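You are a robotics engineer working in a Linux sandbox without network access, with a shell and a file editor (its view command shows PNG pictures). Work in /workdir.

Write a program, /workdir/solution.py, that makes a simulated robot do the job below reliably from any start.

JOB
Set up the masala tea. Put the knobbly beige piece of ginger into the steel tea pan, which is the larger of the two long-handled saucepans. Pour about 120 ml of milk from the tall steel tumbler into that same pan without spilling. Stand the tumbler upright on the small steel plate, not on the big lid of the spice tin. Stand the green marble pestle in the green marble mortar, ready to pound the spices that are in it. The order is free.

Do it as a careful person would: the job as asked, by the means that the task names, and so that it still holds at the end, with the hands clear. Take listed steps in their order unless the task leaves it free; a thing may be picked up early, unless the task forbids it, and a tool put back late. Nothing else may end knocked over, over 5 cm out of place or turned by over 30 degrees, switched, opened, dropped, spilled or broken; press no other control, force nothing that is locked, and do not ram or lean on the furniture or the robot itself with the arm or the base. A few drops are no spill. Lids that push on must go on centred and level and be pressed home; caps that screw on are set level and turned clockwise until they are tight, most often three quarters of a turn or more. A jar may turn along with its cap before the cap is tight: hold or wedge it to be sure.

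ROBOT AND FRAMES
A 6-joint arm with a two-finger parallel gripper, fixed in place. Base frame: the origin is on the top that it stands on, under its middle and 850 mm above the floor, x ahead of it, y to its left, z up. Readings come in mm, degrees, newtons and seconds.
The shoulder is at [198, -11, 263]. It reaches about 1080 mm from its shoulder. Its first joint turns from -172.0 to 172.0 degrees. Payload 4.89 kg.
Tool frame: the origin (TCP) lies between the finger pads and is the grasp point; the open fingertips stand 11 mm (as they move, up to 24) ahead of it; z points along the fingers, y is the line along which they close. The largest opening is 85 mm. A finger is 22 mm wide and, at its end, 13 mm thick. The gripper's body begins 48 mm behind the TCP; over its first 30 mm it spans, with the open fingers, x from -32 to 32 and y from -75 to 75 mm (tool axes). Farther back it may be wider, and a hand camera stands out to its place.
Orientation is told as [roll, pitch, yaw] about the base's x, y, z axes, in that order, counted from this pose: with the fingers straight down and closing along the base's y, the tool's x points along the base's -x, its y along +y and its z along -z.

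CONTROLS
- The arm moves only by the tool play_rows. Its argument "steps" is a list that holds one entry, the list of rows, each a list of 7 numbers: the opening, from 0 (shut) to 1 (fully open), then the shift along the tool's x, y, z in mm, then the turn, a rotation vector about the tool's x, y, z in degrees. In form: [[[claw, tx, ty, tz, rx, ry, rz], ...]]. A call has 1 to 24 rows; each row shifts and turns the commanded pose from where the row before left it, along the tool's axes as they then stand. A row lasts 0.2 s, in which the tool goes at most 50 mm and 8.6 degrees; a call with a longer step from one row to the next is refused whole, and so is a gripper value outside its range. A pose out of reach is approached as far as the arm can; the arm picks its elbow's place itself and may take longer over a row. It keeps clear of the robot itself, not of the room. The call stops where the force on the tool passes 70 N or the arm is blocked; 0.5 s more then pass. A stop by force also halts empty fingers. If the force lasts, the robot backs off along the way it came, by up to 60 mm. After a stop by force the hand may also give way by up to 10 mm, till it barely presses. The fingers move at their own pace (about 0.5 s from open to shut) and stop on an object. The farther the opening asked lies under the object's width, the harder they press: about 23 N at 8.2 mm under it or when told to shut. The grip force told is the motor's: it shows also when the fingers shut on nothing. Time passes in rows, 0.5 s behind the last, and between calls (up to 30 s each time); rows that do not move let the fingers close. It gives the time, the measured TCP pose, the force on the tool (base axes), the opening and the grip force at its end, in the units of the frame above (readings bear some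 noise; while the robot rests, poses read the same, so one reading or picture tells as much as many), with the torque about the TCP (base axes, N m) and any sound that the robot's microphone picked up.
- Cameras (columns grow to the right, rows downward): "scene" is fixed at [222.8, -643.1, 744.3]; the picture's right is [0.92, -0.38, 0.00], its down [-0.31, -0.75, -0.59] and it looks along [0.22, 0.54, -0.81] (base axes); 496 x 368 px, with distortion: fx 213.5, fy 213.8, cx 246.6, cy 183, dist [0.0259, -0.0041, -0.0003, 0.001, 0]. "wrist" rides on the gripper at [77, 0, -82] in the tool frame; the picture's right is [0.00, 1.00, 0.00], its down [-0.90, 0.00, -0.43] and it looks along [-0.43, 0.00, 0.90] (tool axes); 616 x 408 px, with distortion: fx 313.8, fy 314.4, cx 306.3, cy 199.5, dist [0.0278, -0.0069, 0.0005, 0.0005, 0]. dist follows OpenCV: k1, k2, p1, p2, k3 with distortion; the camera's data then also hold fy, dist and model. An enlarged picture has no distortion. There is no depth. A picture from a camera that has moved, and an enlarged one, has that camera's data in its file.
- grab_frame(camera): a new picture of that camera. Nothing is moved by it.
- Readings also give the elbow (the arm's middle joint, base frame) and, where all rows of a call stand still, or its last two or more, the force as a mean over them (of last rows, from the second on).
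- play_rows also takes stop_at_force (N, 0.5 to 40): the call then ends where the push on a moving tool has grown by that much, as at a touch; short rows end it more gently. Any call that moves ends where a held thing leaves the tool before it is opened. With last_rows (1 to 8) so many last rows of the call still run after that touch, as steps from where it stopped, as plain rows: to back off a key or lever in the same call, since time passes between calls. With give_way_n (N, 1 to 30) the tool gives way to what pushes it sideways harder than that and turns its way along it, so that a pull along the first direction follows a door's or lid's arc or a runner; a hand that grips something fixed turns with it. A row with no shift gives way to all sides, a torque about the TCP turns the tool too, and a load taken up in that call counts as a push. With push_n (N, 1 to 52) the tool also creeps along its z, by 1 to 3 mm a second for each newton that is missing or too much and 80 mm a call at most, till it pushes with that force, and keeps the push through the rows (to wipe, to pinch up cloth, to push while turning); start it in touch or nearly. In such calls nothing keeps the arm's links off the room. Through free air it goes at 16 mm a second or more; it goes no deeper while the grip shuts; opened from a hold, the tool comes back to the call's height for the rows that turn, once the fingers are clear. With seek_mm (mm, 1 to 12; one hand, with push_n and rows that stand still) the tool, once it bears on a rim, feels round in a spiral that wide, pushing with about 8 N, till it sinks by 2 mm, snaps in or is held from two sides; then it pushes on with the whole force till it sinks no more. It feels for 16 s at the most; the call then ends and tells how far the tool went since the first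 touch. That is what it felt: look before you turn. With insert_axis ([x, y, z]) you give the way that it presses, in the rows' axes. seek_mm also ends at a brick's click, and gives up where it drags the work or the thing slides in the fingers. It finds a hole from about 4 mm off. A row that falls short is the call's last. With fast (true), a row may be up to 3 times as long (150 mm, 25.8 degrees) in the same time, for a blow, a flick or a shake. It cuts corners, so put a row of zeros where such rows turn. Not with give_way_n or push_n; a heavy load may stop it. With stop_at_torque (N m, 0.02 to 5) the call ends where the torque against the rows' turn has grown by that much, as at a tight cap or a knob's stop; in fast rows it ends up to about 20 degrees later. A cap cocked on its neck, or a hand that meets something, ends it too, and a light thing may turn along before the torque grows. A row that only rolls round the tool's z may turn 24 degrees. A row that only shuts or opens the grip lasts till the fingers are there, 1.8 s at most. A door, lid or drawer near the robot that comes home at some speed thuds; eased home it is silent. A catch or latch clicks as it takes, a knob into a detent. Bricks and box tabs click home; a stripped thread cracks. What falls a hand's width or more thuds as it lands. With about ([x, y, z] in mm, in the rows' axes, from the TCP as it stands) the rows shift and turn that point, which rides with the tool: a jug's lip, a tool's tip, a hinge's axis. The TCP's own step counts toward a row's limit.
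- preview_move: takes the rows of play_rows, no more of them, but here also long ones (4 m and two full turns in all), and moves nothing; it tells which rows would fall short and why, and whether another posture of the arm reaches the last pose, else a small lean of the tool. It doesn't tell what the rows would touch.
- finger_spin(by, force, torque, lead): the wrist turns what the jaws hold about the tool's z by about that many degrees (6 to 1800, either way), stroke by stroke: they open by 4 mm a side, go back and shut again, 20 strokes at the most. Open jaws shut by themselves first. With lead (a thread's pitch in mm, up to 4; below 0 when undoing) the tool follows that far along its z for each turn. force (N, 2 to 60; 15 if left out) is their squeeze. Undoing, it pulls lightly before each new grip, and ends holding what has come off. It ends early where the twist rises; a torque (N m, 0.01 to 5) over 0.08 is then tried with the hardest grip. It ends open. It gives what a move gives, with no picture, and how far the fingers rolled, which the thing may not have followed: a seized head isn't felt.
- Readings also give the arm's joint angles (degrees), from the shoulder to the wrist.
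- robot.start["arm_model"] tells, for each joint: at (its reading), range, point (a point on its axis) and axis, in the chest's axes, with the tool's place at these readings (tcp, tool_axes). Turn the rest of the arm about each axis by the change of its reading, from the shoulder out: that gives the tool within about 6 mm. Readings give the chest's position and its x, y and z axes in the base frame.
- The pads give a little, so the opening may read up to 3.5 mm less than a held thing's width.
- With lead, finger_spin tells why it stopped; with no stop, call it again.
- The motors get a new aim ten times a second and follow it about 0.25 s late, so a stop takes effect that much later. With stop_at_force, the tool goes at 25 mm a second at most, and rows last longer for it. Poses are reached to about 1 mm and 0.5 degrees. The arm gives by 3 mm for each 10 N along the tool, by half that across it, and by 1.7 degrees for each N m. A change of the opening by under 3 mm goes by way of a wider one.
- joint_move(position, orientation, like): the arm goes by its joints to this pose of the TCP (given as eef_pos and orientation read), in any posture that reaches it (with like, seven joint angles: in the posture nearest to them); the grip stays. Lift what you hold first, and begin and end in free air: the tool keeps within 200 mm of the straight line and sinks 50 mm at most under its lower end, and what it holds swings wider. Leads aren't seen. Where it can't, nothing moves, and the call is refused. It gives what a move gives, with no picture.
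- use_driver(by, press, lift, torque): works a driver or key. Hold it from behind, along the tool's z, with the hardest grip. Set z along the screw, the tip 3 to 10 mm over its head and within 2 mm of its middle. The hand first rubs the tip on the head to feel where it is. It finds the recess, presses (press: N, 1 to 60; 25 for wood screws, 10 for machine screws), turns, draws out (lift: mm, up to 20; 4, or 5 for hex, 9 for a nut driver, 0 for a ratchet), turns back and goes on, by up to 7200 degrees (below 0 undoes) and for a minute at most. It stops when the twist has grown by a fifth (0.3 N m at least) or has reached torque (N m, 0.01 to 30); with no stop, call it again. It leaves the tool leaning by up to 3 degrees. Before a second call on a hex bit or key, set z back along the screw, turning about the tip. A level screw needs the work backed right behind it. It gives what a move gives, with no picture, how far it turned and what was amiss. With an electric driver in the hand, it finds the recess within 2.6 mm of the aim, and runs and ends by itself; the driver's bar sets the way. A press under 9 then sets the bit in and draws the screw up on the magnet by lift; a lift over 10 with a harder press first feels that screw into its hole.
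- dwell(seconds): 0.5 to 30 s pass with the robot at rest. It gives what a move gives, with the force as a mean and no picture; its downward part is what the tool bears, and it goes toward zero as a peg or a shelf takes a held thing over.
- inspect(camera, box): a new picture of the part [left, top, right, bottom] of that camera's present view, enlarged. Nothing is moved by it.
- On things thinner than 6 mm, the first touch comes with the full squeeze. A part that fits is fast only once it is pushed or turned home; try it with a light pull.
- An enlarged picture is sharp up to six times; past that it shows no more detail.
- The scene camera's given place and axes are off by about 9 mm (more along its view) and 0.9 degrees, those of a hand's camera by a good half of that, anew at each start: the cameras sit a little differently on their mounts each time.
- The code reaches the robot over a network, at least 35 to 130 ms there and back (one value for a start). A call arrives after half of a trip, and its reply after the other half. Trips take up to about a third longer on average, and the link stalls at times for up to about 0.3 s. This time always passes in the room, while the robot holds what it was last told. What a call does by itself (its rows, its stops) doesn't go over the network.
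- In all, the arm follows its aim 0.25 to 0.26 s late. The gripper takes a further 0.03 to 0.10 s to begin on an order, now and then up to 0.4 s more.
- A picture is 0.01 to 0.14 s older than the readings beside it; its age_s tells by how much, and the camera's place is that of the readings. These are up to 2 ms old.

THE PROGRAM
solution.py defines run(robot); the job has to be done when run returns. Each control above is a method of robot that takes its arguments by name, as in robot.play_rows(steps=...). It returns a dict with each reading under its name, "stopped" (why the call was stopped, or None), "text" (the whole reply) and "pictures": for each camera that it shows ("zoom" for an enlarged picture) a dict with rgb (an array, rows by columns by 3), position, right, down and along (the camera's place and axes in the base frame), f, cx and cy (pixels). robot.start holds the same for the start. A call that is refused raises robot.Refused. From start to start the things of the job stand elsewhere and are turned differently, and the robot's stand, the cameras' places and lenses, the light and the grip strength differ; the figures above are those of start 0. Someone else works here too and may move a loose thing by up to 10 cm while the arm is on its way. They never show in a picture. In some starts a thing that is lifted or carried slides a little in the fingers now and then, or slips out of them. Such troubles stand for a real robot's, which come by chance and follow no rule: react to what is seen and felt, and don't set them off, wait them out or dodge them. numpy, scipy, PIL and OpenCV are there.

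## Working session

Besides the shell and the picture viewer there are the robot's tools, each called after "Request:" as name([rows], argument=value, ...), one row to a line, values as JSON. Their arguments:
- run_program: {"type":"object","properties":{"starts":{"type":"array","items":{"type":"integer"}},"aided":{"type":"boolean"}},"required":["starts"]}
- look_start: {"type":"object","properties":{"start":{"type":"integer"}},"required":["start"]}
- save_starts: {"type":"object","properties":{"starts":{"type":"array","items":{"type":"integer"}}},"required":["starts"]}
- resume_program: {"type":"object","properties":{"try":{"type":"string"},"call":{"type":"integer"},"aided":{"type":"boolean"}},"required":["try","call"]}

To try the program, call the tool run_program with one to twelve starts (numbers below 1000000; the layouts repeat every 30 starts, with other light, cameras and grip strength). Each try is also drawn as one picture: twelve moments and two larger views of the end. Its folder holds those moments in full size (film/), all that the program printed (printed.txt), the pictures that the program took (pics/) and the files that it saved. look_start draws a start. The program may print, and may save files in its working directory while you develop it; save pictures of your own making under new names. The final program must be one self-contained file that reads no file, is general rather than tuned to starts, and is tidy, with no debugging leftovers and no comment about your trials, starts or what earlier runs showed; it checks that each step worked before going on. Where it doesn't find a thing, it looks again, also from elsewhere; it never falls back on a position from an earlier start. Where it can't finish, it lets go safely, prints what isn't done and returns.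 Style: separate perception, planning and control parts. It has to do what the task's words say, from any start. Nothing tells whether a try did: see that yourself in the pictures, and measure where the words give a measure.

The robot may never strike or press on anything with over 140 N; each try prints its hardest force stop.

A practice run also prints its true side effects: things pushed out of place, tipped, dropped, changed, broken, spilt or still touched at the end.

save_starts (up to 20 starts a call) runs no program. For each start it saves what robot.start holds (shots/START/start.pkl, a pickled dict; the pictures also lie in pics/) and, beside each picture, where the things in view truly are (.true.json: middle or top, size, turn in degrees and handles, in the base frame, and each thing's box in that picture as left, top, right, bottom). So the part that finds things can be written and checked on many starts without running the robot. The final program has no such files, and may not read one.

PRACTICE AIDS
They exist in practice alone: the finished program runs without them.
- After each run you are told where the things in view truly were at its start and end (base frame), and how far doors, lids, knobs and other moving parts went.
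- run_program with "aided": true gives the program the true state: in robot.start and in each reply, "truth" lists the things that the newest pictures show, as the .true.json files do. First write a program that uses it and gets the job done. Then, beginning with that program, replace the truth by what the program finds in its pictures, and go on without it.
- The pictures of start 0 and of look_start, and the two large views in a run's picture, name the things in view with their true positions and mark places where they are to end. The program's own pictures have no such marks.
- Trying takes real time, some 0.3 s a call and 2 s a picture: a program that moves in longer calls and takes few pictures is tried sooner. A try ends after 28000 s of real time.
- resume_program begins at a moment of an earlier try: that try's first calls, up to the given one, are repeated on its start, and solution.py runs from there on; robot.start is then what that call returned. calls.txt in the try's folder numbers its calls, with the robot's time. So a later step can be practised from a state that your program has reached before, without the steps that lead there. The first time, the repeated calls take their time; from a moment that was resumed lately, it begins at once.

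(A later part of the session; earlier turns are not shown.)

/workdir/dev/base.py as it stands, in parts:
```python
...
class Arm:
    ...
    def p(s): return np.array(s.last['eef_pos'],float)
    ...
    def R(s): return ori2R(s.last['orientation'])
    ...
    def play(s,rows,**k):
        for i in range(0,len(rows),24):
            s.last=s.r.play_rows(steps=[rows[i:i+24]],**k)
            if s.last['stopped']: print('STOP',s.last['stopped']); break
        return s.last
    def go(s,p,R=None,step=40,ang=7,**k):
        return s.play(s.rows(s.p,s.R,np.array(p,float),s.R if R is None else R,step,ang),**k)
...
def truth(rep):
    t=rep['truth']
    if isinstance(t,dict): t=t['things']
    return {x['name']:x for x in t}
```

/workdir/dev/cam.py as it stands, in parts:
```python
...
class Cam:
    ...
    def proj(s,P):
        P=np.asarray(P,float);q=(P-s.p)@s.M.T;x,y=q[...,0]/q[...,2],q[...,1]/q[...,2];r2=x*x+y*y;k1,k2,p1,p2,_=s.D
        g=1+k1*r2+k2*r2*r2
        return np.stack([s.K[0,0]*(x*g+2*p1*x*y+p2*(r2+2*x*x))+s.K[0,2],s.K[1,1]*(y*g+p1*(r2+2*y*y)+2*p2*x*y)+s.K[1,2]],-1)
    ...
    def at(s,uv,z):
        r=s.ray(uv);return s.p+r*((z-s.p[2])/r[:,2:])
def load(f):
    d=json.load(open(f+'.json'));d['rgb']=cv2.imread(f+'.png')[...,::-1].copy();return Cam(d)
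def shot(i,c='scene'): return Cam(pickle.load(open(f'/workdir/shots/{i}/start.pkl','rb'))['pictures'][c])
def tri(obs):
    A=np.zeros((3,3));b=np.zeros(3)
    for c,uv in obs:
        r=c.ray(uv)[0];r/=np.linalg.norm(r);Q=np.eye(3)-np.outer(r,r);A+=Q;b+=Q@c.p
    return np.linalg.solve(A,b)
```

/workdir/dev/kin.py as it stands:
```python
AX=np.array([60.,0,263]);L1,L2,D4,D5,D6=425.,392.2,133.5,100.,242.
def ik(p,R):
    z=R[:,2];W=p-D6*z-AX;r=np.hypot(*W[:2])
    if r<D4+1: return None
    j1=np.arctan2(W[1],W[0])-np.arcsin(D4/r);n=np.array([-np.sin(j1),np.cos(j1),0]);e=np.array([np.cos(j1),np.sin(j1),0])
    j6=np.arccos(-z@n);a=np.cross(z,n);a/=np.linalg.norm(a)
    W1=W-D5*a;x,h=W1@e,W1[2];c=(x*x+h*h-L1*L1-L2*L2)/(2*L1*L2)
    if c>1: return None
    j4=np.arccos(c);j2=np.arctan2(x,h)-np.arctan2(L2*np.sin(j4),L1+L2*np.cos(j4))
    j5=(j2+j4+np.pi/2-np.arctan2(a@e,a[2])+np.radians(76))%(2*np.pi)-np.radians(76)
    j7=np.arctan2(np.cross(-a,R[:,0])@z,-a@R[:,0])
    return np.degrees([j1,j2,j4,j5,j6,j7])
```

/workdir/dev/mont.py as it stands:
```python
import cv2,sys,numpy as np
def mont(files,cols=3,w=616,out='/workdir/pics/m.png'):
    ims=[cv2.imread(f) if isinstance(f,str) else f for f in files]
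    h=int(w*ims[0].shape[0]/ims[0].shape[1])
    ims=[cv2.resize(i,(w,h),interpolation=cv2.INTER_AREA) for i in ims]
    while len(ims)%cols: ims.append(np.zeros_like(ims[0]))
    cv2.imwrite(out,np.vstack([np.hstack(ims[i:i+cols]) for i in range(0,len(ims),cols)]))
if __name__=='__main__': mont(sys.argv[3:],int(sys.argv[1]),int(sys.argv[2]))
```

Request:
run_program(starts=[0], aided=true)

```text
start 0: the program ran to its end; ended at 54 s after 39 calls; force stops 0; side effects: none; picture: runs/008_start0/film.png
truly, at the start (base frame, mm): ginger piece middle [544.0, -735.0, 7.0], turned 23.0 degrees; steel tea pan middle [772.0, -461.0, 176.0], turned 135.0 degrees; tall steel tumbler middle [355.0, -354.0, 53.0], turned -27.0 degrees; small steel plate middle [325.0, -156.0, 7.0], turned -30.0 degrees; marble pestle middle [458.0, -600.0, 15.0], turned -24.0 degrees; marble mortar middle [403.0, -486.0, 27.0], turned -45.0 degrees
truly, at the end (base frame, mm): ginger piece middle [847.0, -519.0, 134.0], turned -18.0 degrees; steel tea pan middle [772.0, -461.0, 176.0], turned 135.0 degrees; tall steel tumbler middle [355.0, -354.0, 53.0], turned -27.0 degrees; small steel plate middle [325.0, -156.0, 7.0], turned -30.0 degrees; marble pestle middle [386.0, -507.0, 65.0], turned -141.0 degrees; marble mortar middle [403.0, -486.0, 27.0], turned -44.0 degrees; clove middle [386.0, -489.0, 20.0], turned 91.0 degrees; clove middle [393.0, -480.0, 19.0], turned 114.0 degrees; cardamom pod middle [395.0, -471.0, 20.0], turned 159.0 degrees; clove middle [422.0, -496.0, 21.0], turned 131.0 degrees; cardamom pod middle [410.0, -478.0, 20.0], turned -95.0 degrees; rice grain middle [548.0, -393.0, 1.0], turned 171.0 degrees; small steel cup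 middle [481.0, -276.0, 15.0], turned -45.0 degrees; left burner knob middle [692.0, -628.0, 56.0], turned to 0.0 degrees (shut 0.0, open 165.0)
truly, parts that move: left burner knob turns from 0 (shut) to 165 (open) degrees: 0 at the start, 0 to 0 on the way, 0 at the end; right burner knob turns from 0 (shut) to 165 (open) degrees: 0 at the start, 0 to 0 on the way, 0 at the end; left pantry cupboard door turns from 0 (shut) to 108 (open) degrees: 0 at the start, 0 to 0 on the way, 0 at the end
over t 13.8 [828.4, -516.6, 280.5] [0.3, -21.8, -20.3] w 20.4 F [1.0, -0.5, -0.1] None
   over {'centre': [834.0, -519.0, 264.0], 'yaw': -19.0, 'tilt': 22, 'foot_top_z': [253.0, 276.0]}
in t 19.0 [834.0, -517.1, 183.1] [-0.1, -22.1, -19.7] w 20.4 F [0.2, -0.2, 0.4] None
   in {'centre': [840.0, -519.0, 167.0], 'yaw': -19.0, 'tilt': 22, 'foot_top_z': [155.0, 179.0]}
t: 20.1
eef_pos: [834.3, -516.1, 183.3]
orientation: [-0.1, -22.1, -19.7]
wrist_force: [0.1, 0.5, -0.7]
mean force: [0.29, -0.05, -0.08]
ft_torque: [-0.03, 0.0, -0.03]
width: 37.9
gripper_force: 0.1
joint angles: [-44.3, 58.5, 0.0, 48.2, 127.0, 81.1, -22.9]
elbow: [322.4, -247.8, 483.3]
joints allow a turn about the tool's z of: [190.0, -150.0]
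chest position: [-0.0, 0.1, 262.9]
chest axes: [[1.0, 0.0, 0.0], [0.0, 1.0, 0.0], [0.0, 0.0, 1.0]]
   out {'centre': [847.0, -519.0, 134.0], 'yaw': -18.0, 'tilt': 0, 'foot_top_z': [127.0, 141.0]}
   p {'centre': [458.0, -600.0, 15.0], 'yaw': -24.0, 'tilt': 1, 'foot_top_z': [-1.0, 31.0]}
down t 28.5 [478.9, -608.2, 27.7] [-0.1, 30.1, -23.8] w 50.8 F [0.4, 0.3, -0.8] None
grip t 30.0 [478.9, -608.5, 27.9] [0.1, 30.0, -23.6] w 30.1 F [-0.25, -0.14, 0.04] None
   p {'centre': [458.0, -600.0, 15.0], 'yaw': -24.0, 'tilt': 1, 'foot_top_z': [-1.0, 31.0]}
lift t 32.8 [478.8, -610.1, 157.3] [0.2, 30.0, -23.6] w 30.1 F [0.1, 0.2, -2.3] None
   p {'centre': [458.0, -601.0, 145.0], 'yaw': -24.0, 'tilt': 1, 'foot_top_z': [129.0, 161.0]}
up t 38.6 [402.9, -485.9, 169.5] [-0.7, -59.8, 45.7] w 30.1 F [-0.1, 0.2, -1.6] None
   p {'centre': [412.0, -477.0, 147.0], 'yaw': 37.0, 'tilt': 89, 'foot_top_z': [96.0, 198.0]}
[  8.1   8.9 -22.5]
   p {'centre': [404.0, -485.0, 98.0], 'yaw': 10.0, 'tilt': 90, 'foot_top_z': [47.0, 148.0]}
STOP stopped in row 11: the force on the tool changed by as much as was asked; the commanded pose now lies on the row's line, as far along as the tool got
touch t 43.4 [395.2, -495.0, 93.2] [-0.4, -60.1, 45.4] w 30.1 F [0.6, -0.5, 1.5] stopped in row 11: the force on the tool changed by as much as was asked; the commanded pose now lies on the row's line, as far along as the tool got
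   p {'centre': [404.0, -486.0, 71.0], 'yaw': -16.0, 'tilt': 90, 'foot_top_z': [20.0, 121.0]}
open t 46.1 [395.0, -494.9, 93.0] [0.3, -60.1, 44.7] w 51.6 F [-0.02, -0.19, 0.14] None
   p {'centre': [386.0, -507.0, 65.0], 'yaw': -141.0, 'tilt': 124, 'foot_top_z': [15.0, 116.0]}
   p {'centre': [386.0, -507.0, 65.0], 'yaw': -141.0, 'tilt': 124, 'foot_top_z': [15.0, 116.0]}
```

```bash
cd /workdir && d=runs/008_start0; head -4 $d/printed.txt | cut -c1-150; grep -n "" $d/calls.txt | sed -n 30,39p | tr '\n' ';'; python3 dev/mont.py 5 380 $(ls $d/pics/*.png | tail -n +3 | grep -v scene)
```

```text
   g {'centre': [544.0, -735.0, 7.0], 'yaw': 23.0, 'tilt': 0, 'foot_top_z': [0.0, 14.0]}
down t 6.7 [544.5, -734.8, 24.3] [0.2, -0.1, 23.0] w 47.2 F [-0.2, 0.0, 0.1] None
grip t 7.7 [544.5, -734.8, 24.3] [0.2, -0.1, 23.0] w 20.4 F [-0.09, 0.02, 0.16] None
lift t 9.1 [544.7, -735.2, 83.4] [0.2, -0.1, 23.0] w 20.4 F [-0.1, 0.2, 0.3] None
30:30 40.6 s play_rows;31:31 40.6 s grab_frame;32:32 43.4 s play_rows;33:33 43.5 s grab_frame;34:34 46.1 s play_rows;35:35 46.1 s grab_frame;36:36 48.3 s play_rows;37:37 53.9 s dwell;38:38 53.9 s grab_frame;39:39 54.0 s inspect;
```

View /workdir/pics/m.png

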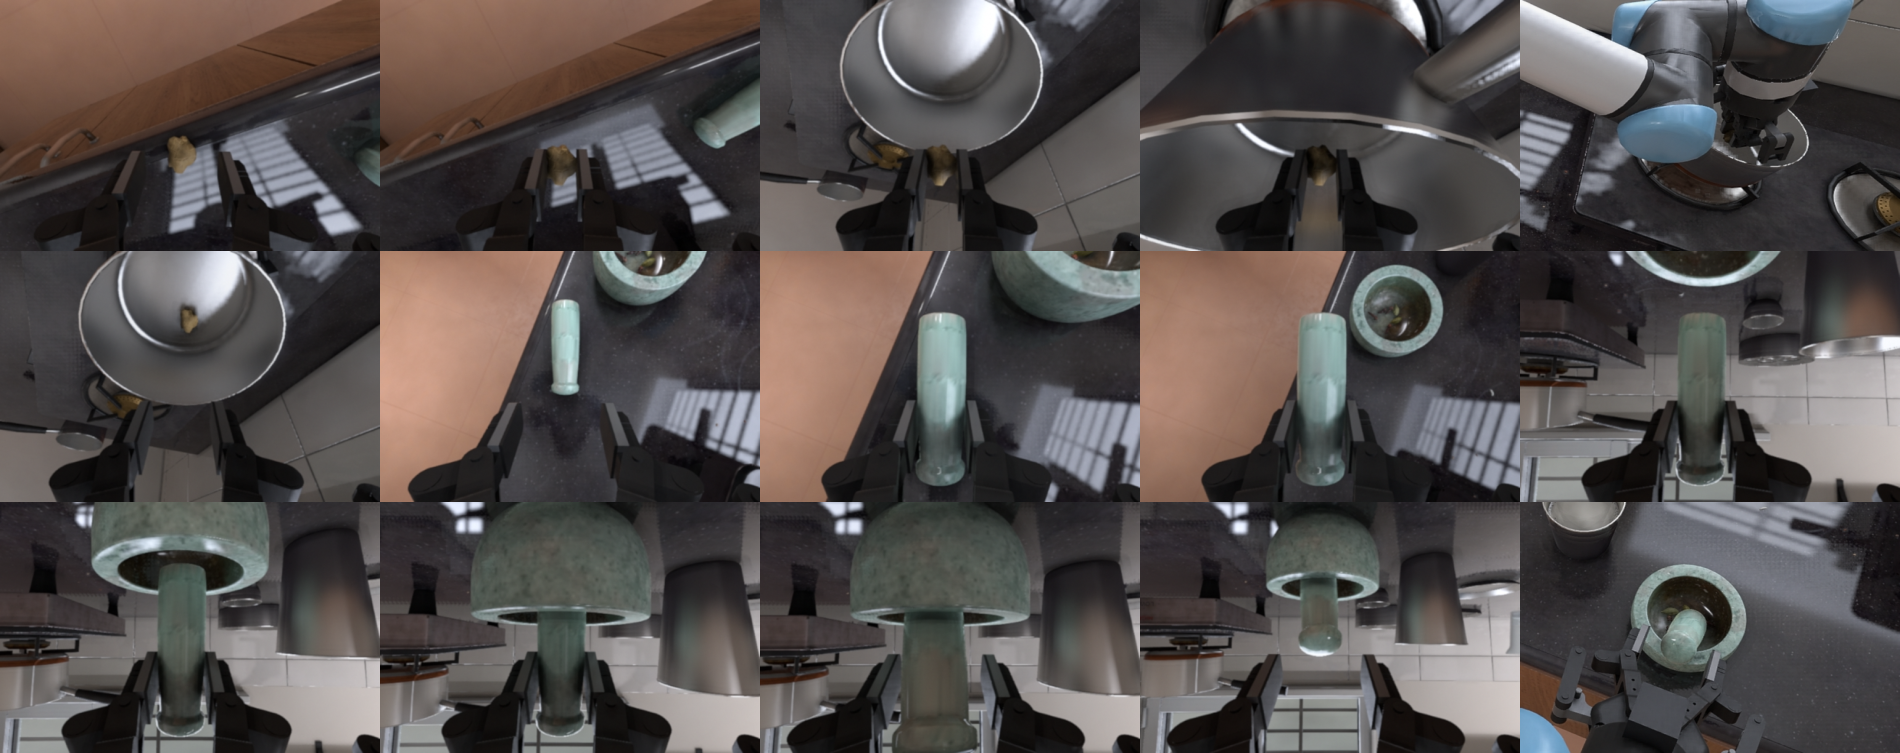

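```bash
cd /workdir && cat > dev/e6.py <<'E'
def run(robot):
    a=Arm(robot);a.claw=0;P='marble pestle'
    def st(tag):
        r=robot.grab_frame(camera='wrist'); t=truth(r)[P]
        print(tag,a.last['eef_pos'],a.last.get('mean force',a.last['wrist_force']),t['centre'],t['tilt'],t['foot_top_z'])
    p0=a.p.copy();R=a.R;c=p0+[-1,-1,0]
    for dx,dy in [(0,-16),(0,-11),(0,-6)]:
        a.go([c[0]+dx,c[1]+dy,106],R,step=8);a.go([c[0]+dx,c[1]+dy,80],R,step=2,stop_at_force=3);st((dx,dy))
    a.go([c[0],c[1]-14,106],R,step=8);a.go([c[0],c[1]-14,80],R,step=2,stop_at_force=3);st('side')
    for dy in (-10,-6,-3,0):
        a.go([c[0],c[1]+dy,a.p[2]+.5],R,step=2);a.go(a.p-[0,0,8],R,step=1,stop_at_force=2.5);st(dy)
    a.play([[c,0,0,0,0,0,0] for c in np.linspace(.33,.5,4)]);a.claw=.5;robot.dwell(seconds=3);st('open')
    a.go(a.p-70*R[:,2],step=10);robot.dwell(seconds=5);st('end')
E
cat dev/base.py dev/kin.py dev/e6.py | sed "s/print('STOP',s.last\['stopped'\]); //" > solution.py
```

```text
(no output)
```

Request:
resume_program(try="008_start0", call=31, aided=true)

```text
start 0: the program ran to its end; ended at 75 s after 30 calls; force stops 0; side effects: none; picture: runs/009_start0/film.png
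truly, at the start (base frame, mm): ginger piece middle [544.0, -735.0, 7.0], turned 23.0 degrees; steel tea pan middle [772.0, -461.0, 176.0], turned 135.0 degrees; tall steel tumbler middle [355.0, -354.0, 53.0], turned -27.0 degrees; small steel plate middle [325.0, -156.0, 7.0], turned -30.0 degrees; marble pestle middle [458.0, -600.0, 15.0], turned -24.0 degrees; marble mortar middle [403.0, -486.0, 27.0], turned -45.0 degrees
truly, at the end (base frame, mm): ginger piece middle [849.0, -520.0, 134.0], turned -19.0 degrees; steel tea pan middle [772.0, -461.0, 176.0], turned 135.0 degrees; tall steel tumbler middle [355.0, -354.0, 53.0], turned -27.0 degrees; small steel plate middle [325.0, -156.0, 7.0], turned -30.0 degrees; marble pestle middle [403.0, -486.0, 68.0], turned -20.0 degrees; marble mortar middle [403.0, -486.0, 27.0], turned -45.0 degrees; small steel cup middle [481.0, -276.0, 15.0], turned -45.0 degrees; left burner knob middle [692.0, -628.0, 56.0], turned to 0.0 degrees (shut 0.0, open 165.0)
truly, parts that move: left burner knob turns from 0 (shut) to 165 (open) degrees: 0 at the start, 0 to 0 on the way, 0 at the end; right burner knob turns from 0 (shut) to 165 (open) degrees: 0 at the start, 0 to 0 on the way, 0 at the end; left pantry cupboard door turns from 0 (shut) to 108 (open) degrees: 0 at the start, 0 to 0 on the way, 0 at the end
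(0, -16) [393.9, -510.8, 93.8] [0.2, -0.1, -1.5] [403.0, -502.0, 71.0] 90 [20.0, 122.0]
(0, -11) [395.2, -505.8, 93.3] [0.5, -0.1, 0.1] [405.0, -497.0, 70.0] 90 [20.0, 121.0]
(0, -6) [393.8, -501.3, 93.5] [0.4, 0.5, -1.2] [403.0, -492.0, 71.0] 90 [20.0, 121.0]
side [394.5, -508.9, 92.3] [0.5, 0.2, -1.0] [404.0, -500.0, 69.0] 90 [19.0, 120.0]
-10 [394.4, -505.2, 90.7] [0.2, -0.1, -1.2] [404.0, -496.0, 68.0] 90 [17.0, 118.0]
-6 [394.2, -501.3, 90.8] [1.2, 0.4, 0.5] [404.0, -492.0, 68.0] 89 [17.0, 119.0]
-3 [394.5, -497.6, 90.5] [0.0, 0.5, 0.3] [404.0, -489.0, 68.0] 89 [17.0, 119.0]
0 [394.7, -495.1, 90.7] [0.2, -0.1, 0.9] [404.0, -486.0, 68.0] 89 [17.0, 119.0]
open [393.9, -494.8, 90.7] [-0.05, -0.09, 0.09] [403.0, -486.0, 68.0] 90 [17.0, 118.0]
end [351.4, -536.5, 125.4] [0.2, -0.1, -0.6] [403.0, -486.0, 68.0] 90 [17.0, 118.0]
```

```bash
cd /workdir && cat > dev/t_counter.py <<'E'
import sys;sys.path.insert(0,'/workdir/dev')
from cam import *
from mont import mont
def ortho(c,z,xs,ys):
    X,Y=np.meshgrid(xs,ys);P=np.stack([X,Y,0*X+z],-1);uv=c.proj(P).astype(np.float32)
    q=(P-c.p)@c.M.T;h,w=c.rgb.shape[:2]
    ok=(q[...,2]>.4*np.linalg.norm(q,axis=-1))&(uv[...,0]>0)&(uv[...,0]<w-1)&(uv[...,1]>0)&(uv[...,1]<h-1)
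    return cv2.remap(c.rgb,uv[...,0],uv[...,1],cv2.INTER_LINEAR),ok,P
ims=[]
for i in range(30):
    c=shot(i);xs=np.arange(150,1200,8.);ys=np.arange(-1000,800,8.)
    im,ok,P=ortho(c,0,xs,ys);L=np.log(im.astype(float)+8)
    lum=L.mean(-1);v=(lum[ok]*40).astype(np.uint8);t,_=cv2.threshold(v,0,1,cv2.THRESH_OTSU)
    dark=lum*40<t;red=L[...,0]-L[...,2];dark&=red<np.median(red[dark&ok])+.25
    w=np.where(dark,1.,-1.)[ok];Q=P[ok][:,:2];best=(-1e9,)
    for a in np.arange(-90,90,.5):
        n=np.array([-np.sin(np.radians(a)),np.cos(np.radians(a))]);k=((Q@n+1600)/8).astype(int)
        cs=np.cumsum(np.bincount(k,w,400));lo=np.minimum.accumulate(cs);j=np.argmax(cs-lo)
        if cs[j]-lo[j]>best[0]: best=(cs[j]-lo[j],a,(np.argmin(cs[:j+1])+1)*8-1600,(j+1)*8-1600)
    print(i,best[1:],end='; ')
    o=im.copy();o[dark]=(0,0,120);o[~ok]=0;ims.append(o[::-1,:,::-1])
mont(ims,15,120)
E
python3 dev/t_counter.py
```

```text
0 (np.float64(-44.0), np.int64(-152), np.int64(600)); 1 (np.float64(-45.0), np.int64(-144), np.int64(616)); 2 (np.float64(-31.5), np.int64(-368), np.int64(392)); 3 (np.float64(-45.0), np.int64(-1592), np.int64(608)); 4 (np.float64(0.0), np.int64(-160), np.int64(616)); 5 (np.float64(-46.0), np.int64(-152), np.int64(600)); 6 (np.float64(1.5), np.int64(-152), np.int64(632)); 7 (np.float64(-44.5), np.int64(-152), np.int64(584)); 8 (np.float64(-44.5), np.int64(-152), np.int64(608)); 9 (np.float64(-44.5), np.int64(-168), np.int64(584)); 10 (np.float64(1.0), np.int64(-168), np.int64(584)); 11 (np.float64(-44.5), np.int64(-160), np.int64(608)); 12 (np.float64(0.0), np.int64(-144), np.int64(648)); 13 (np.float64(-43.5), np.int64(-184), np.int64(576)); 14 (np.float64(-44.5), np.int64(-160), np.int64(584)); 15 (np.float64(-44.5), np.int64(-152), np.int64(600)); 16 (np.float64(-45.0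), np.int64(-144), np.int64(616)); 17 (np.float64(-44.0), np.int64(-152), np.int64(608)); 18 (np.float64(-33.0), np.int64(-320), np.int64(360)); 19 (np.float64(-22.0), np.int64(-1592), np.int64(264)); 20 (np.float64(81.0), np.int64(-1336), np.int64(-688)); 21 (np.float64(-42.0), np.int64(-176), np.int64(576)); 22 (np.float64(-44.0), np.int64(-152), np.int64(600)); 23 (np.float64(-37.5), np.int64(-248), np.int64(544)); 24 (np.float64(-46.0), np.int64(-144), np.int64(584)); 25 (np.float64(-43.0), np.int64(-160), np.int64(584)); 26 (np.float64(-0.5), np.int64(-168), np.int64(568)); 27 (np.float64(-45.5), np.int64(-152), np.int64(592)); 28 (np.float64(-45.5), np.int64(-152), np.int64(584)); 29 (np.float64(-43.5), np.int64(-160), np.int64(576)); 
```

```bash
mkdir -p /workdir/src && cd /workdir && cat > src/p0_head.py <<'E'
"""Set up the masala tea: ginger and milk into the pan, tumbler on the plate, pestle in the mortar.

Units are mm, degrees and newtons, in the robot's base frame (the worktop is z = 0).
A hand pose is [x, y, z, yaw, pitch], always with the fingers closing along a level line:
yaw is the compass direction of the hand camera's side, and pitch swings the fingers from
straight down toward that side (so the camera is on top when the pitch is positive).

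Parts: geometry, perception, planning, control, and the job's steps.
"""
from collections import namedtuple

import cv2
import numpy as np
from scipy import ndimage, optimize, signal
from scipy.spatial.transform import Rotation

# ======================================================================================
# Geometry: the shapes of the things, and frames
# ======================================================================================

Rim = namedtuple("Rim", "radius height")
RIMS = {
    "pan": Rim(74.5, 228.5),
    "tumbler": Rim(38.5, 104.5),
    "plate": Rim(57.5, 12.5),
    "mortar": Rim(38.0, 54.0),
    "cup": Rim(31.0, 30.5),
    "tin": Rim(104.0, 57.5),
}
PAN_FLOOR = 127.0
PLATE_FLOOR = 2.0
MORTAR_RADIUS, MORTAR_FLOOR = 52.0, 17.0
TUMBLER_FOOT = 30.0
TUMBLER_INSIDE = (29.2, 37.8, 103.0)        # radius at the bottom, radius at the lip, depth
GINGER_HEIGHT = 14.0
PESTLE_HALF = 50.5
PESTLE_PROFILE = np.array([                 # (distance from the middle toward the knob, radius)
    (-50.5, 11.0), (-48.5, 14.7), (-40.0, 15.2), (-18.0, 15.4), (10.0, 14.8), (34.0, 12.8),
    (38.0, 13.2), (41.0, 15.0), (45.0, 15.0), (48.5, 11.5), (50.5, 5.0)])
PESTLE_RADIUS = 15.4

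MILK_ML = 120.0
MILK_N_PER_ML = 1.03e-3 * 9.81

UP = np.array([0.0, 0.0, 1.0])
FINGERS_DOWN = np.diag([-1.0, 1.0, -1.0])
CAMERA_IN_HAND = np.array([77.0, 0.0, -82.0])
CAMERA_TILT = 25.5
MAX_OPENING = 85.0


def sind(deg):
    return np.sin(np.radians(deg))


def cosd(deg):
    return np.cos(np.radians(deg))


def wrap(deg):
    return (deg + 180.0) % 360.0 - 180.0


def unit(v):
    return v / np.linalg.norm(v, axis=-1, keepdims=True)


def heading(deg):
    """The level unit vector(s) with this compass direction."""
    return np.stack([cosd(deg), sind(deg), np.zeros_like(deg, dtype=float)], -1)


def bearing(v):
    """The compass direction of a vector."""
    return np.degrees(np.arctan2(v[..., 1], v[..., 0]))


def at_height(point, z):
    return np.array([point[0], point[1], z], float)


def apart(a, b):
    """The level distance between two points."""
    return float(np.hypot(a[0] - b[0], a[1] - b[1]))


def turn(rotvec):
    return Rotation.from_rotvec(rotvec, degrees=True).as_matrix()


def make_pose(point, yaw, pitch):
    return np.array([*point, yaw, pitch], float)


def pose_axes(pose):
    """The tool's x, y and z axes, as columns, of one pose or of many."""
    side, pitch = heading(pose[..., 3]), pose[..., 4, None]
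    x = side * cosd(pitch) + UP * sind(pitch)
    z = side * sind(pitch) - UP * cosd(pitch)
    return np.stack([x, np.cross(z, x), z], -1)


def shifted(pose, shift):
    return make_pose(pose[:3] + shift, *pose[3:])


def backed_off(pose, distance):
    """The pose drawn back along its fingers."""
    return shifted(pose, -distance * pose_axes(pose)[:, 2])


def pose_with(point_in_hand, target, yaw, pitch):
    """The pose that brings a point which rides with the hand to the target."""
    pose = make_pose(target, yaw, pitch)
    return shifted(pose, -pose_axes(pose) @ point_in_hand)


def circle(centre, axis, radius, count):
    """Points round a circle, and their outward directions."""
    a = unit(np.cross(axis, [1.0, 0.0, 0.0] if abs(axis[0]) < 0.8 else UP))
    angles = np.linspace(0, 360, count, endpoint=False)[:, None]
    outward = a * cosd(angles) + np.cross(axis, a) * sind(angles)
    return centre + radius * outward, outward


def fingertip(opening):
    """How far the fingertips stand ahead of the tool's origin at this opening."""
    return np.sqrt(57.15 ** 2 - (opening / 2 - 5.2) ** 2) - 32.3


E
cat > src/p2_plan.py <<'E'
# ======================================================================================
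# Planning: the arm's kinematics, clearances, routes and grasps
# ======================================================================================

SHOULDER = np.array([60.0, 0.0, 263.0])     # on the first joint's axis
UPPER_ARM, FOREARM, WRIST_SIDE, WRIST_LINK, WRIST_TO_TOOL = 425.0, 392.2, 133.5, 100.0, 242.0
JOINT_LIMITS = np.array([(-150, 120), (-80, 105), (14, 160), (-55, 255), (12, 168), (-170, 170)])


def solve_arm(poses):
    """Joint angles of the elbow-up posture (NaN out of reach), and the skeleton's points."""
    axes = pose_axes(poses)
    x, z = axes[..., 0], axes[..., 2]
    wrist = poses[:, :3] - WRIST_TO_TOOL * z - SHOULDER
    with np.errstate(invalid="ignore"):
        pan = bearing(wrist) - np.degrees(np.arcsin(WRIST_SIDE / np.hypot(*wrist[:, :2].T)))
        ahead, side = heading(pan), heading(pan + 90)
        link = unit(np.cross(z, side))
        knuckle = wrist - WRIST_LINK * link
        reach, rise = (knuckle * ahead).sum(1), knuckle[:, 2]
        bend = np.arccos((reach ** 2 + rise ** 2 - UPPER_ARM ** 2 - FOREARM ** 2)
                         / (2 * UPPER_ARM * FOREARM))
    lean = np.arctan2(reach, rise) - np.arctan2(FOREARM * np.sin(bend),
                                                UPPER_ARM + FOREARM * np.cos(bend))
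    nod = np.degrees(lean + bend - np.arctan2((link * ahead).sum(1), link[:, 2])) + 90
    swing = np.degrees(np.arccos((z * side).sum(1)))
    roll = np.degrees(np.arctan2((np.cross(x, link) * z).sum(1), -(link * x).sum(1)))
    joints = np.stack([pan, np.degrees(lean), np.degrees(bend), (nod + 80) % 360 - 80, swing, roll], 1)
    elbow = UPPER_ARM * (ahead * np.sin(lean)[:, None] + UP * np.cos(lean)[:, None])
    return joints, dict(side=side, link=link, wrist=wrist + SHOULDER,
                        knuckle=knuckle + SHOULDER, elbow=elbow + SHOULDER)


def hand_shape(opening):
    """Balls (x, y, z, radius) in the tool frame that outline the gripper and its camera."""
    y, tip = opening / 2, fingertip(opening)
    knuckle = 62 + 7 * opening / MAX_OPENING
    balls = []
    for s in (-1, 1):
        balls += [(x, s * (y + t), tip - d, 0) for x in (-11, 0, 11) for t in (0, 13)
                  for d in (0, 12, 25, 37)]
        for x in (-14, 0, 14):
            balls += [(x, s * (y + 22), tip - 42, 1), (x, s * (y + 32), tip - 50, 1),
                      (x, s * max(knuckle, y + 32), tip - 72, 2), (x, s * knuckle, tip - 98, 2)]
        balls += [(s * 32, t, -48, 2) for t in (-30, 0, 30)]
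        balls += [(s * 19, t * (y + 8), tip - 44, 1) for t in (-1, 1)]
    balls += [(0, 0, z, 48) for z in (-97, -130, -165, -200, -240, -260)]
    balls += [(50, 0, -98, 16), (82, 0, -92, 30)]
    return np.array(balls, float)


def between(a, b, count):
    t = np.linspace(0, 1, count)[None, :, None]
    return a[:, None] * (1 - t) + b[:, None] * t


def segment_distance(points, a, b):
    along = (b - a)[:, None]
    offset = points - a[:, None]
    t = np.clip((offset * along).sum(-1) / (along * along).sum(-1), 0, 1)
    return np.linalg.norm(offset - t[..., None] * along, axis=-1)


def prism_distance(level, vertical):
    """The signed distance to a prism, from those to its outline and to its top."""
    return (np.hypot(np.maximum(level, 0), np.maximum(vertical, 0))
            + np.minimum(np.maximum(level, vertical), 0))


def post(centre, radius, top):
    return lambda p: prism_distance(np.hypot(p[..., 0] - centre[0], p[..., 1] - centre[1]) - radius,
                                    p[..., 2] - top)


def block(centre, yaw, half_length, half_depth, top):
    def distance(p):
        offset = p - at_height(centre, 0)
        return prism_distance(prism_distance(np.abs(offset @ heading(yaw)) - half_length,
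                                             np.abs(offset @ heading(yaw + 90)) - half_depth),
                              p[..., 2] - top)
    return distance


def rod(a, b, radius):
    def distance(p):
        t = np.clip((p - a) @ (b - a) / ((b - a) @ (b - a)), 0, 1)
        return np.linalg.norm(p - a - t[..., None] * (b - a), axis=-1) - radius
    return distance


def vessel(centre, inner, outer, floor, top):
    def distance(p):
        r = np.hypot(p[..., 0] - centre[0], p[..., 1] - centre[1])
        wall = prism_distance(np.maximum(r - outer, inner - r), p[..., 2] - top)
        return np.minimum(wall, prism_distance(r - outer, p[..., 2] - floor))
    return distance


class Room:
    """What the arm has to keep clear of, as signed distance functions by name."""

    def __init__(self):
        self.solids = {"stand": block((20, 0), 0, 145, 235, 108)}

    def clearance(self, poses, opening, load=None, ignore=()):
        """Each pose's least gap to the room; far below zero where the arm cannot take the pose."""
        joints, arm = solve_arm(poses)
        shape = hand_shape(opening) if load is None else np.vstack([hand_shape(opening), load])
        hand = poses[:, None, :3] + np.einsum("nij,mj->nmi", pose_axes(poses), shape[:, :3])
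        side = arm["side"]
        forearm = arm["elbow"] + 7 * side, arm["knuckle"] - 127 * side
        upper_arm = SHOULDER + 138 * side, arm["elbow"] + 138 * side
        links = np.concatenate([between(arm["wrist"], arm["knuckle"] - 15 * arm["link"], 4),
                                between(arm["knuckle"], arm["knuckle"] - 145 * side, 4),
                                between(*forearm, 8)], 1)
        points = np.concatenate([hand, links], 1)
        radii = np.concatenate([shape[:, 3], np.full(links.shape[1], 62.0)])
        gap = np.full(len(poses), 1e3)
        for name, solid in self.solids.items():
            if name not in ignore:
                gap = np.minimum(gap, (solid(points) - radii).min(1))
        base = np.broadcast_to(SHOULDER, side.shape)
        for a, b, radius in ((*forearm, 52), (*upper_arm, 68), (base, upper_arm[0], 75),
                             (base - 200 * UP, base, 85)):
            gap = np.minimum(gap, (segment_distance(hand, a, b) - shape[:, 3]).min(1) - radius)
        with np.errstate(invalid="ignore"):
            possible = ((joints > JOINT_LIMITS[:, 0]) & (joints < JOINT_LIMITS[:, 1])).all(1)
            possible &= (points[..., 2] - radii).min(1) > -1.0
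        return np.where(possible, gap, -1e3)


def straight(a, b):
    """Closely spaced poses along the straight line from a to b."""
    change = b - a
    change[3] = wrap(change[3])
    count = int(max(np.linalg.norm(change[:3]) / 6, np.abs(change[3:]).max() / 3)) + 2
    return a + np.linspace(0, 1, count)[:, None] * change


def sweep(a, b):
    """Poses from a to b round the first joint, with the hand turning the way its wrist allows."""
    def arm_plane(radius, azimuth):
        return azimuth - np.degrees(np.arcsin(np.minimum(WRIST_SIDE / radius, 1)))

    def polar(pose):
        radius, azimuth = apart(pose, SHOULDER), bearing(pose[:3] - SHOULDER)
        return np.array([radius, azimuth, pose[2],
                         wrap(pose[3] - 180 - arm_plane(radius, azimuth)), pose[4]])

    p, q = polar(a), polar(b)
    count = int(max(np.linalg.norm(b[:3] - a[:3]) / 12, np.abs(q - p)[3:].max() / 4)) + 2
    radius, azimuth, z, yaw, pitch = (p + np.linspace(0, 1, count)[:, None] * (q - p)).T
    place = SHOULDER + radius[:, None] * heading(azimuth)
    return np.column_stack([place[:, :2], z, yaw + 180 + arm_plane(radius, azimuth), pitch])


def plan_route(room, a, b, opening, load=None, margin=20.0):
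    """The lowest clear way from a to b (across, or up, across and down), or None."""
    def over(z):
        rise, sink = (make_pose(at_height(p, max(p[2], z)), *p[3:]) for p in (a, b))
        return np.vstack([straight(a, rise)[:-1], sweep(rise, sink), straight(sink, b)[1:]])

    def wide(z):
        middle = sweep(a, b)
        middle = middle[len(middle) // 2]
        outward = heading(bearing(middle[:3] - SHOULDER))
        radius = np.clip(apart(middle, SHOULDER), 480, 620)
        via = make_pose(at_height(SHOULDER + radius * outward, z), *middle[3:])
        return np.vstack([sweep(a, via), sweep(via, b)[1:]])

    ends = room.clearance(np.array([a, b]), opening, load).min()
    best, best_gap = None, min(ends, margin) / 2 - 1
    heights = (0, 130, 170, 210, 250, 290, 330, 380)
    for route in [over(z) for z in heights] + [wide(z) for z in heights[3:]]:
        gap = room.clearance(route, opening, load).min()
        if gap < -100 or np.abs(np.diff(solve_arm(route)[0], axis=0)).max() > 40:
            continue
        if gap >= min(ends - 1, margin):
            return route
        if gap > best_gap:
            best, best_gap = route, gap
    return best if best_gap > -100 else None


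def view_pose(target, distance, yaw, slant=0.0):
    """The pose whose camera looks at the target, slanted from straight down toward yaw."""
    eye = target - distance * (heading(yaw) * sind(slant) - UP * cosd(slant))
    return pose_with(CAMERA_IN_HAND, eye, yaw, slant + CAMERA_TILT)


E
cat > src/p3_control.py <<'E'
# ======================================================================================
# Control: rows for the arm, the grip, weighing and pictures
# ======================================================================================

class Arm:
    """Plays paths of hand poses, and keeps the latest readings."""

    def __init__(self, robot):
        self.robot = robot
        self.reading = robot.start
        self.opening = MAX_OPENING
        self.aim = self.frame

    @property
    def frame(self):
        """The tool's measured place and axes."""
        axes = Rotation.from_euler("xyz", self.reading["orientation"], degrees=True).as_matrix()
        return np.array(self.reading["eef_pos"], float), axes @ FINGERS_DOWN

    @property
    def pose(self):
        place, axes = self.frame
        yaw = bearing(axes[:, 1]) + 90
        return make_pose(place, yaw, np.degrees(np.arctan2(axes[:, 2] @ heading(yaw), -axes[2, 2])))

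    @property
    def width(self):
        return self.reading["width"]

    def _play(self, rows, **options):
        rows = [[float(v) for v in row] for row in rows]
        self.reading = self.robot.play_rows(steps=[rows], **options)
        return not self.reading["stopped"]

    def play(self, poses, **options):
        """Plays one row for each pose; False if the arm stopped short of the last."""
        for first in range(0, len(poses), 24):
            place, axes = self.aim
            rows = []
            for pose in poses[first:first + 24]:
                new_axes = pose_axes(pose)
                rows.append([self.opening / MAX_OPENING, *axes.T @ (pose[:3] - place),
                             *Rotation.from_matrix(axes.T @ new_axes).as_rotvec(degrees=True)])
                place, axes = pose[:3], new_axes
            ran = self._play(rows, **options)
            if not ran or np.linalg.norm(self.frame[0] - place) > 6:
                self.rest()
                self.aim = self.frame
                return False
            self.aim = place, axes
        return True

    def follow(self, path, step=36.0, angle=6.0, **options):
        """Follows a path of close poses, easing in and out, by at most step and angle a row."""
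        path = np.array(path)
        path[:, 3] = np.unwrap(path[:, 3], period=360)
        change = np.diff(path, axis=0)
        joints = np.nan_to_num(np.abs(np.diff(solve_arm(path)[0], axis=0))).max(1)
        cost = np.max([np.linalg.norm(change[:, :3], axis=1) / step,
                       np.linalg.norm(change[:, 3:], axis=1) / angle, joints / 10], 0)
        cost = np.concatenate([[0], np.cumsum(cost + 1e-9)])
        count = int(np.ceil(cost[-1] + 1.4))
        calls = -(-count // 24)
        pace = np.ones((calls, -(-count // calls) + (calls > 1)))[:, :24]
        pace[:, [0, -1]] = 0.4
        marks = np.cumsum(pace) / pace.sum() * cost[-1]
        poses = np.column_stack([np.interp(marks, cost, column) for column in path.T])
        return all(self.play(part, **options) for part in np.split(poses, calls))

    def line(self, pose, step=16.0, angle=4.0, **options):
        return self.follow(straight(self.pose, pose), step, angle, **options)

    def settle(self, pose):
        """Comes to rest and takes out what is left of the error to a pose just moved to."""
        self.rest()
        if np.linalg.norm(self.frame[0] - pose[:3]) > 0.7:
            self.aim = self.frame
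            self.play([pose, pose])

    def rest(self, seconds=0.5):
        self.reading = self.robot.dwell(seconds=seconds)

    def grip(self, opening, rows=1):
        """Sets the opening, gradually over so many rows."""
        steps = np.linspace(self.width, opening, rows + 1)[1:]
        self.opening = opening
        self._play([[np.clip(w / MAX_OPENING, 0, 1)] + [0] * 6 for w in steps])

    def weigh(self, seconds):
        """The mean downward load on the tool."""
        self.rest(seconds)
        return -self.reading["mean force"][2]

    def picture(self, camera="wrist", box=None):
        """A new picture of that camera, enlarged to the box if there is one."""
        if box is None:
            self.reading = {**self.reading, **self.robot.grab_frame(camera=camera)}
            return self.reading["pictures"][camera]
        return self.robot.inspect(camera=camera, box=box)["pictures"]["zoom"]


E
cat > dev/e7.py <<'E'
def run(robot):
    arm=Arm(robot);room=Room();T={x['name']:x for x in robot.start['truth']}
    seen={}
    m=(np.array(T['marble mortar']['centre'])*2+T['marble pestle']['centre'])/3
    az=bearing(m-SHOULDER)
    def go(p):
        r=plan_route(room,arm.pose,p,85)
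        if r is None: print('no route',p.round(),room.clearance(p[None],85),solve_arm(p[None])[0].round());return
        ok=arm.follow(r);arm.rest();arm.picture()
        for x in arm.reading.get('truth',[]): seen[x['name']]=x
        print(ok,(arm.pose-p).round(1),arm.reading['joint angles'])
        import json;json.dump(arm.reading['truth'],open('truth%d.json'%go.n,'w'));go.n+=1
    go.n=0
    S=at_height(SHOULDER,0)
    go(view_pose(S+470*heading(az+32),520,az+32+180,0))
    go(view_pose(S+600*heading(az+5),520,az+5+90,0))
    go(view_pose(S+860*heading(az+14),540,az+14+180,-18))
    go(view_pose(S+520*heading(az+10),470,az+10-90,0))
    print({k:(v['centre'],v['size'],v['yaw'],v['foot_top_z']) for k,v in seen.items() if k in('gas stove','left pan support','left burner knob')})
E
cat src/p0_head.py src/p2_plan.py src/p3_control.py dev/e7.py > solution.py
```

```text
(no output)
```

Request:
run_program(starts=[3,12], aided=true)

```text
start 3: the program crashed; ended at 22 s after 12 calls; force stops 0; side effects: none; picture: runs/010_start3/film.png
truly, at the start (base frame, mm): ginger piece middle [637.0, -692.0, 7.0], turned 7.0 degrees; steel tea pan middle [772.0, -461.0, 176.0], turned 135.0 degrees; tall steel tumbler middle [322.0, -256.0, 53.0], turned 129.0 degrees; small steel plate middle [295.0, -90.0, 7.0], turned 60.0 degrees; marble pestle middle [562.0, -513.0, 15.0], turned -89.0 degrees; marble mortar middle [497.0, -493.0, 27.0], turned -45.0 degrees
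truly, at the end (base frame, mm): ginger piece middle [637.0, -692.0, 7.0], turned 7.0 degrees; steel tea pan middle [772.0, -461.0, 176.0], turned 135.0 degrees; tall steel tumbler middle [322.0, -256.0, 53.0], turned 129.0 degrees; small steel plate middle [295.0, -90.0, 7.0], turned 60.0 degrees; marble pestle middle [562.0, -513.0, 15.0], turned -89.0 degrees; marble mortar middle [497.0, -493.0, 27.0], turned -45.0 degrees; small steel cup middle [481.0, -276.0, 15.0], turned -45.0 degrees; cardamom pod middle [489.0, -478.0, 20.0], turned 157.0 degrees; cardamom pod middle [503.0, -485.0, 20.0], turned -95.0 degrees; clove middle [509.0, -499.0, 19.0], turned 129.0 degrees; clove middle [485.0, -510.0, 20.0], turned 30.0 degrees; cardamom cup middle [540.0, -68.0, 23.0], turned -45.0 degrees; cloves cup middle [604.0, -85.0, 23.0], turned -45.0 degrees; cardamom pod middle [537.0, -72.0, 11.0], turned 130.0 degrees; clove middle [602.0, -90.0, 10.0], turned 137.0 degrees; cardamom pod middle [542.0, -65.0, 11.0], turned -41.0 degrees
truly, parts that move: left burner knob turns from 0 (shut) to 165 (open) degrees: 0 at the start, 0 to 0 on the way, 0 at the end
True [-0.1  0.9  0.1  0.1  0.1] [-28.1, 15.2, 0.0, 74.8, 64.9, 95.5, -11.5]
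True [-0.5  0.2  0.3 -0.1  0. ] [-68.1, 15.2, 0.0, 77.9, 81.5, 67.1, 62.1]
True [-0.8 -0.7  0.4 -0.1 -0.2] [-43.3, 45.6, 0.0, 27.3, 65.7, 91.1, -9.7]
True [-4.000e-01 -8.000e-01  4.000e-01  3.599e+02  1.000e-01] [-37.0, 5.8, 0.0, 99.6, 105.2, 115.6, -89.5]
Traceback (most recent call last):
  File "solution.py", line 440, in run
    print({k:(v['centre'],v['size'],v['yaw'],v['foot_top_z']) for k,v in seen.items() if k in('gas stove','left pan support','left burner knob')})
                          ~^^^^^^^^
KeyError: 'size'

start 12: the program crashed; ended at 20 s after 12 calls; force stops 0; side effects: none; picture: runs/010_start12/film.png
truly, at the start (base frame, mm): ginger piece middle [1056.0, -35.0, 7.0], turned -60.0 degrees; steel tea pan middle [872.0, 220.0, 176.0], turned 180.0 degrees; tall steel tumbler middle [354.0, 35.0, 53.0], turned 106.0 degrees; small steel plate middle [342.0, 174.0, 7.0], turned -14.0 degrees; marble pestle middle [740.0, -129.0, 15.0], turned 22.0 degrees; marble mortar middle [682.0, 6.0, 27.0], turned 143.0 degrees; small steel cup middle [535.0, 145.0, 15.0], turned 0.0 degrees
truly, at the end (base frame, mm): ginger piece middle [1056.0, -35.0, 7.0], turned -60.0 degrees; steel tea pan middle [872.0, 220.0, 176.0], turned 180.0 degrees; tall steel tumbler middle [354.0, 35.0, 53.0], turned 106.0 degrees; small steel plate middle [342.0, 174.0, 7.0], turned -14.0 degrees; marble pestle middle [740.0, -129.0, 15.0], turned 22.0 degrees; marble mortar middle [682.0, 6.0, 27.0], turned 143.0 degrees; small steel cup middle [535.0, 145.0, 15.0], turned 0.0 degrees; clove middle [669.0, 10.0, 19.0], turned -43.0 degrees; clove middle [692.0, 24.0, 20.0], turned -142.0 degrees; cardamom pod middle [677.0, -3.0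, 20.0], turned 93.0 degrees; clove middle [694.0, 10.0, 19.0], turned -85.0 degrees; clove middle [693.0, 1.0, 19.0], turned -60.0 degrees; cardamom pod middle [692.0, -8.0, 20.0], turned -15.0 degrees; cardamom cup middle [430.0, 334.0, 23.0], turned 0.0 degrees; cardamom pod middle [431.0, 328.0, 11.0], turned 175.0 degrees; cloves cup middle [488.0, 367.0, 23.0], turned 0.0 degrees
truly, parts that move: left burner knob turns from 0 (shut) to 165 (open) degrees: 0 at the start, 0 to 0 on the way, 0 at the end
True [-0.5  0.1 -0.3 -0.   0.1] [15.9, 15.1, 0.0, 74.9, 65.0, 95.6, -11.4]
True [ 0.5 -0.1  0.6  0.3  0. ] [-24.0, 15.3, 0.0, 77.8, 81.4, 67.2, 61.7]
True [ 0.4  0.7  0.6  0.1 -0.1] [0.8, 46.1, 0.0, 26.5, 65.2, 91.4, -9.7]
True [ 0.7 -0.6 -0.2  0.2  0. ] [6.9, 5.8, 0.0, 99.8, 105.6, 115.5, -89.7]
Traceback (most recent call last):
  File "solution.py", line 440, in run
    print({k:(v['centre'],v['size'],v['yaw'],v['foot_top_z']) for k,v in seen.items() if k in('gas stove','left pan support','left burner knob')})
                          ~^^^^^^^^
KeyError: 'size'
```

```bash
cd /workdir && python3 - <<'E'
import json,glob
S={}
for f in sorted(glob.glob('runs/010_start12/**/truth*.json',recursive=True)):
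    for x in json.load(open(f)): S[x['name']]=x
for k,v in S.items():
    if 'stove' in k or 'support' in k or 'lid' in k or 'knob' in k: print(v)
E
python3 dev/mont.py 4 480 $(ls runs/010_start3/pics/*wrist.png | tail -n 4) $(ls runs/010_start12/pics/*wrist.png | tail -n 4)
```

```text
{'name': 'left pan support', 'centre': [951.0, 223.0, 103.0], 'size': [190.0, 190.0, 40.0], 'yaw': -2.0, 'tilt': 0, 'foot_top_z': [83.0, 123.0]}
{'name': 'left burner knob', 'centre': [933.0, 45.0, 56.0], 'handles': [[933.0, 35.0, 56.0]], 'moves': 'turns', 'axis': [-0.03, -1.0, 0.0], 'pivot': [934.0, 55.0, 56.0], 'now': 0.0, 'shut_open': [0.0, 165.0]}
```

View /workdir/pics/m.png

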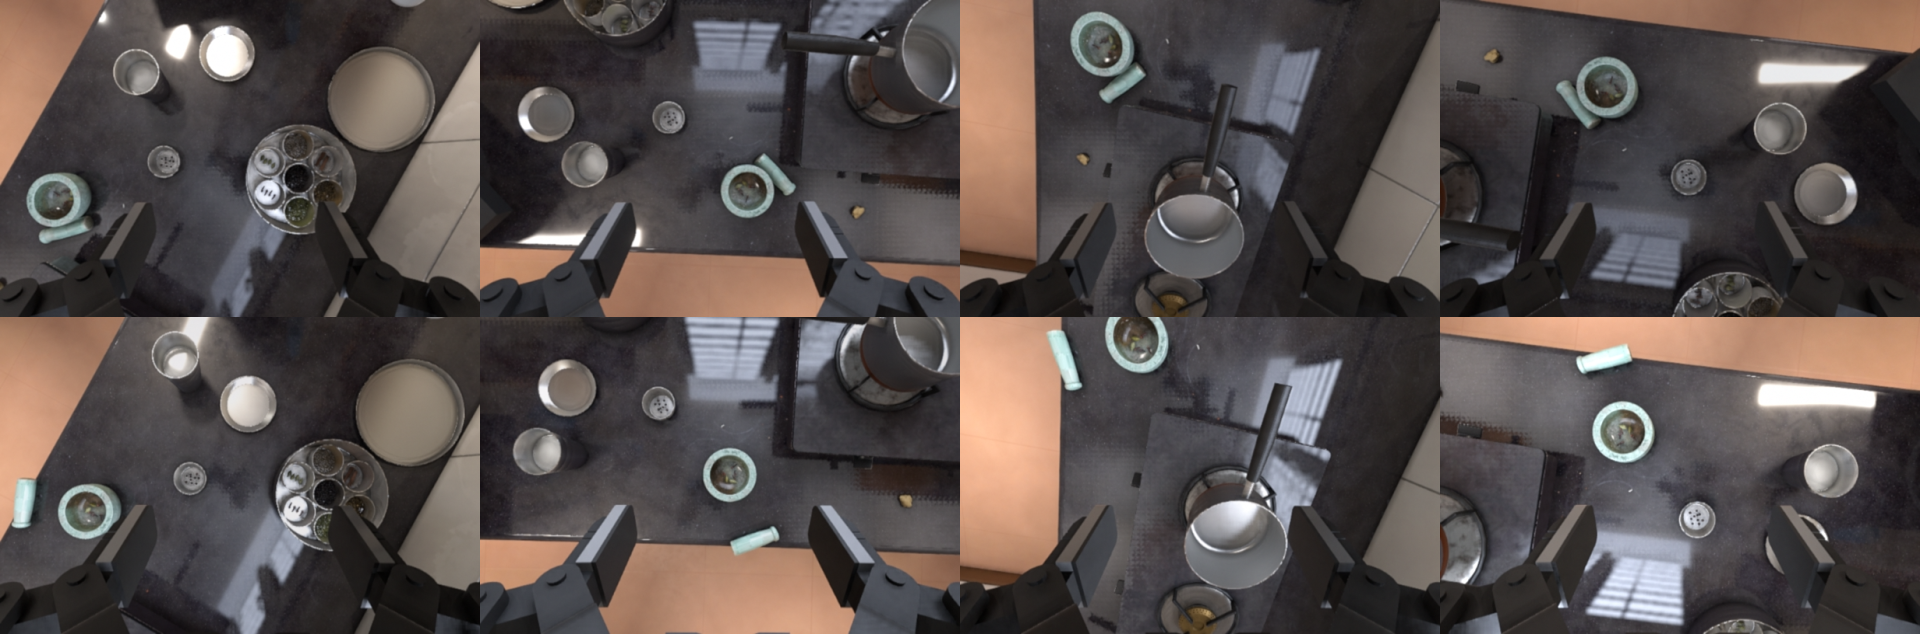

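```bash
cd /workdir && python3 - <<'E'
import sys,glob;sys.path.insert(0,'/workdir/dev')
from cam import *
f=sorted(glob.glob('runs/010_start12/pics/*wrist.png'))[-4:];C=[load(x[:-4]) for x in f];s=616/480
print(tri([(C[1],((793-480)*s,(456-317)*s)),(C[2],((1152-960)*s,(412-317)*s)),(C[3],((1547-1440)*s,(449-317)*s))]))
print(C[2].at([((1330-960)*s,(448-317)*s),((1120-960)*s,(620-317)*s)],88), C[2].at([((1283-960)*s,(385-317)*s)],215))
f=sorted(glob.glob('runs/010_start3/pics/*wrist.png'))[-4:];C=[load(x[:-4]) for x in f]
print(tri([(C[1],((510-480)*s,210*s)),(C[3],((1872-1440)*s,87*s)),(shot(0,'wrist'),(453,108))]))
E
cat > dev/e7.py <<'E'
def run(robot):
    arm=Arm(robot);room=Room();T={x['name']:x for x in robot.start['truth']}
    m=(np.array(T['marble mortar']['centre'])*2+T['marble pestle']['centre'])/3
    az=bearing(m-SHOULDER);log=[]
    def go(p,box=None,tag='survey'):
        r=plan_route(room,arm.pose,p,85)
        if r is None: return False
        ok=arm.follow(r);arm.rest();d=arm.picture(box=box)
        tr=robot.grab_frame(camera='scene')['truth'] if tag=='ginger piece' else arm.reading.get('truth')
        log.append((tag,d,tr));return True
    S=at_height(SHOULDER,0)
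    go(view_pose(S+450*heading(az+30),520,az+30+180,0))
    go(view_pose(S+520*heading(az+12),470,az+12-90,0))
    go(view_pose(S+860*heading(az+14),540,az+14+180,-18))
    go(view_pose(S+600*heading(az+3),520,az+3+90,0))
    for n,z,w in (('tall steel tumbler',105,80),('small steel plate',13,110),('marble mortar',54,100),('marble pestle',15,100),('steel tea pan',229,140),('ginger piece',7,70)):
        c=at_height(T[n]['centre'],z)
        if 'pan' in n: c-=78*heading(T[n]['yaw'])
        a=bearing(c-SHOULDER)
        for sl,dy in ((0,180),(-15,180),(0,90),(-30,180),(-45,180),(-55,180)):
            if go(view_pose(c,250,a+dy,sl),[306-w*1.5,200-w,306+w*1.5,200+w],n): break
    import pickle;pickle.dump((robot.start,log),open('log.pkl','wb'))
E
cat src/p0_head.py src/p2_plan.py src/p3_control.py dev/e7.py | sed 's/{"stand": block((20, 0), 0, 145, 235, 108)}/{"stand": block((20, 0), 0, 145, 235, 108),"all":lambda p:p[...,2]-110,"pan":post((950,220) if C else (810,-500),130,235)}/; s/def __init__(self):/def __init__(self,C=0):/; s/room=Room();\(.*\)/\1;room=Room(T["steel tea pan"]["centre"][1]>0)/' > solution.py
```

```text
[791.34882322  49.13372865  78.54812699]
[[ 791.27436636  369.89908865   88.        ]
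 [1253.39417918   42.22421527   88.        ]] [[716.7382719  219.47524148 215.        ]]
[ 157.81033282 -214.84704402   70.90788794]
```

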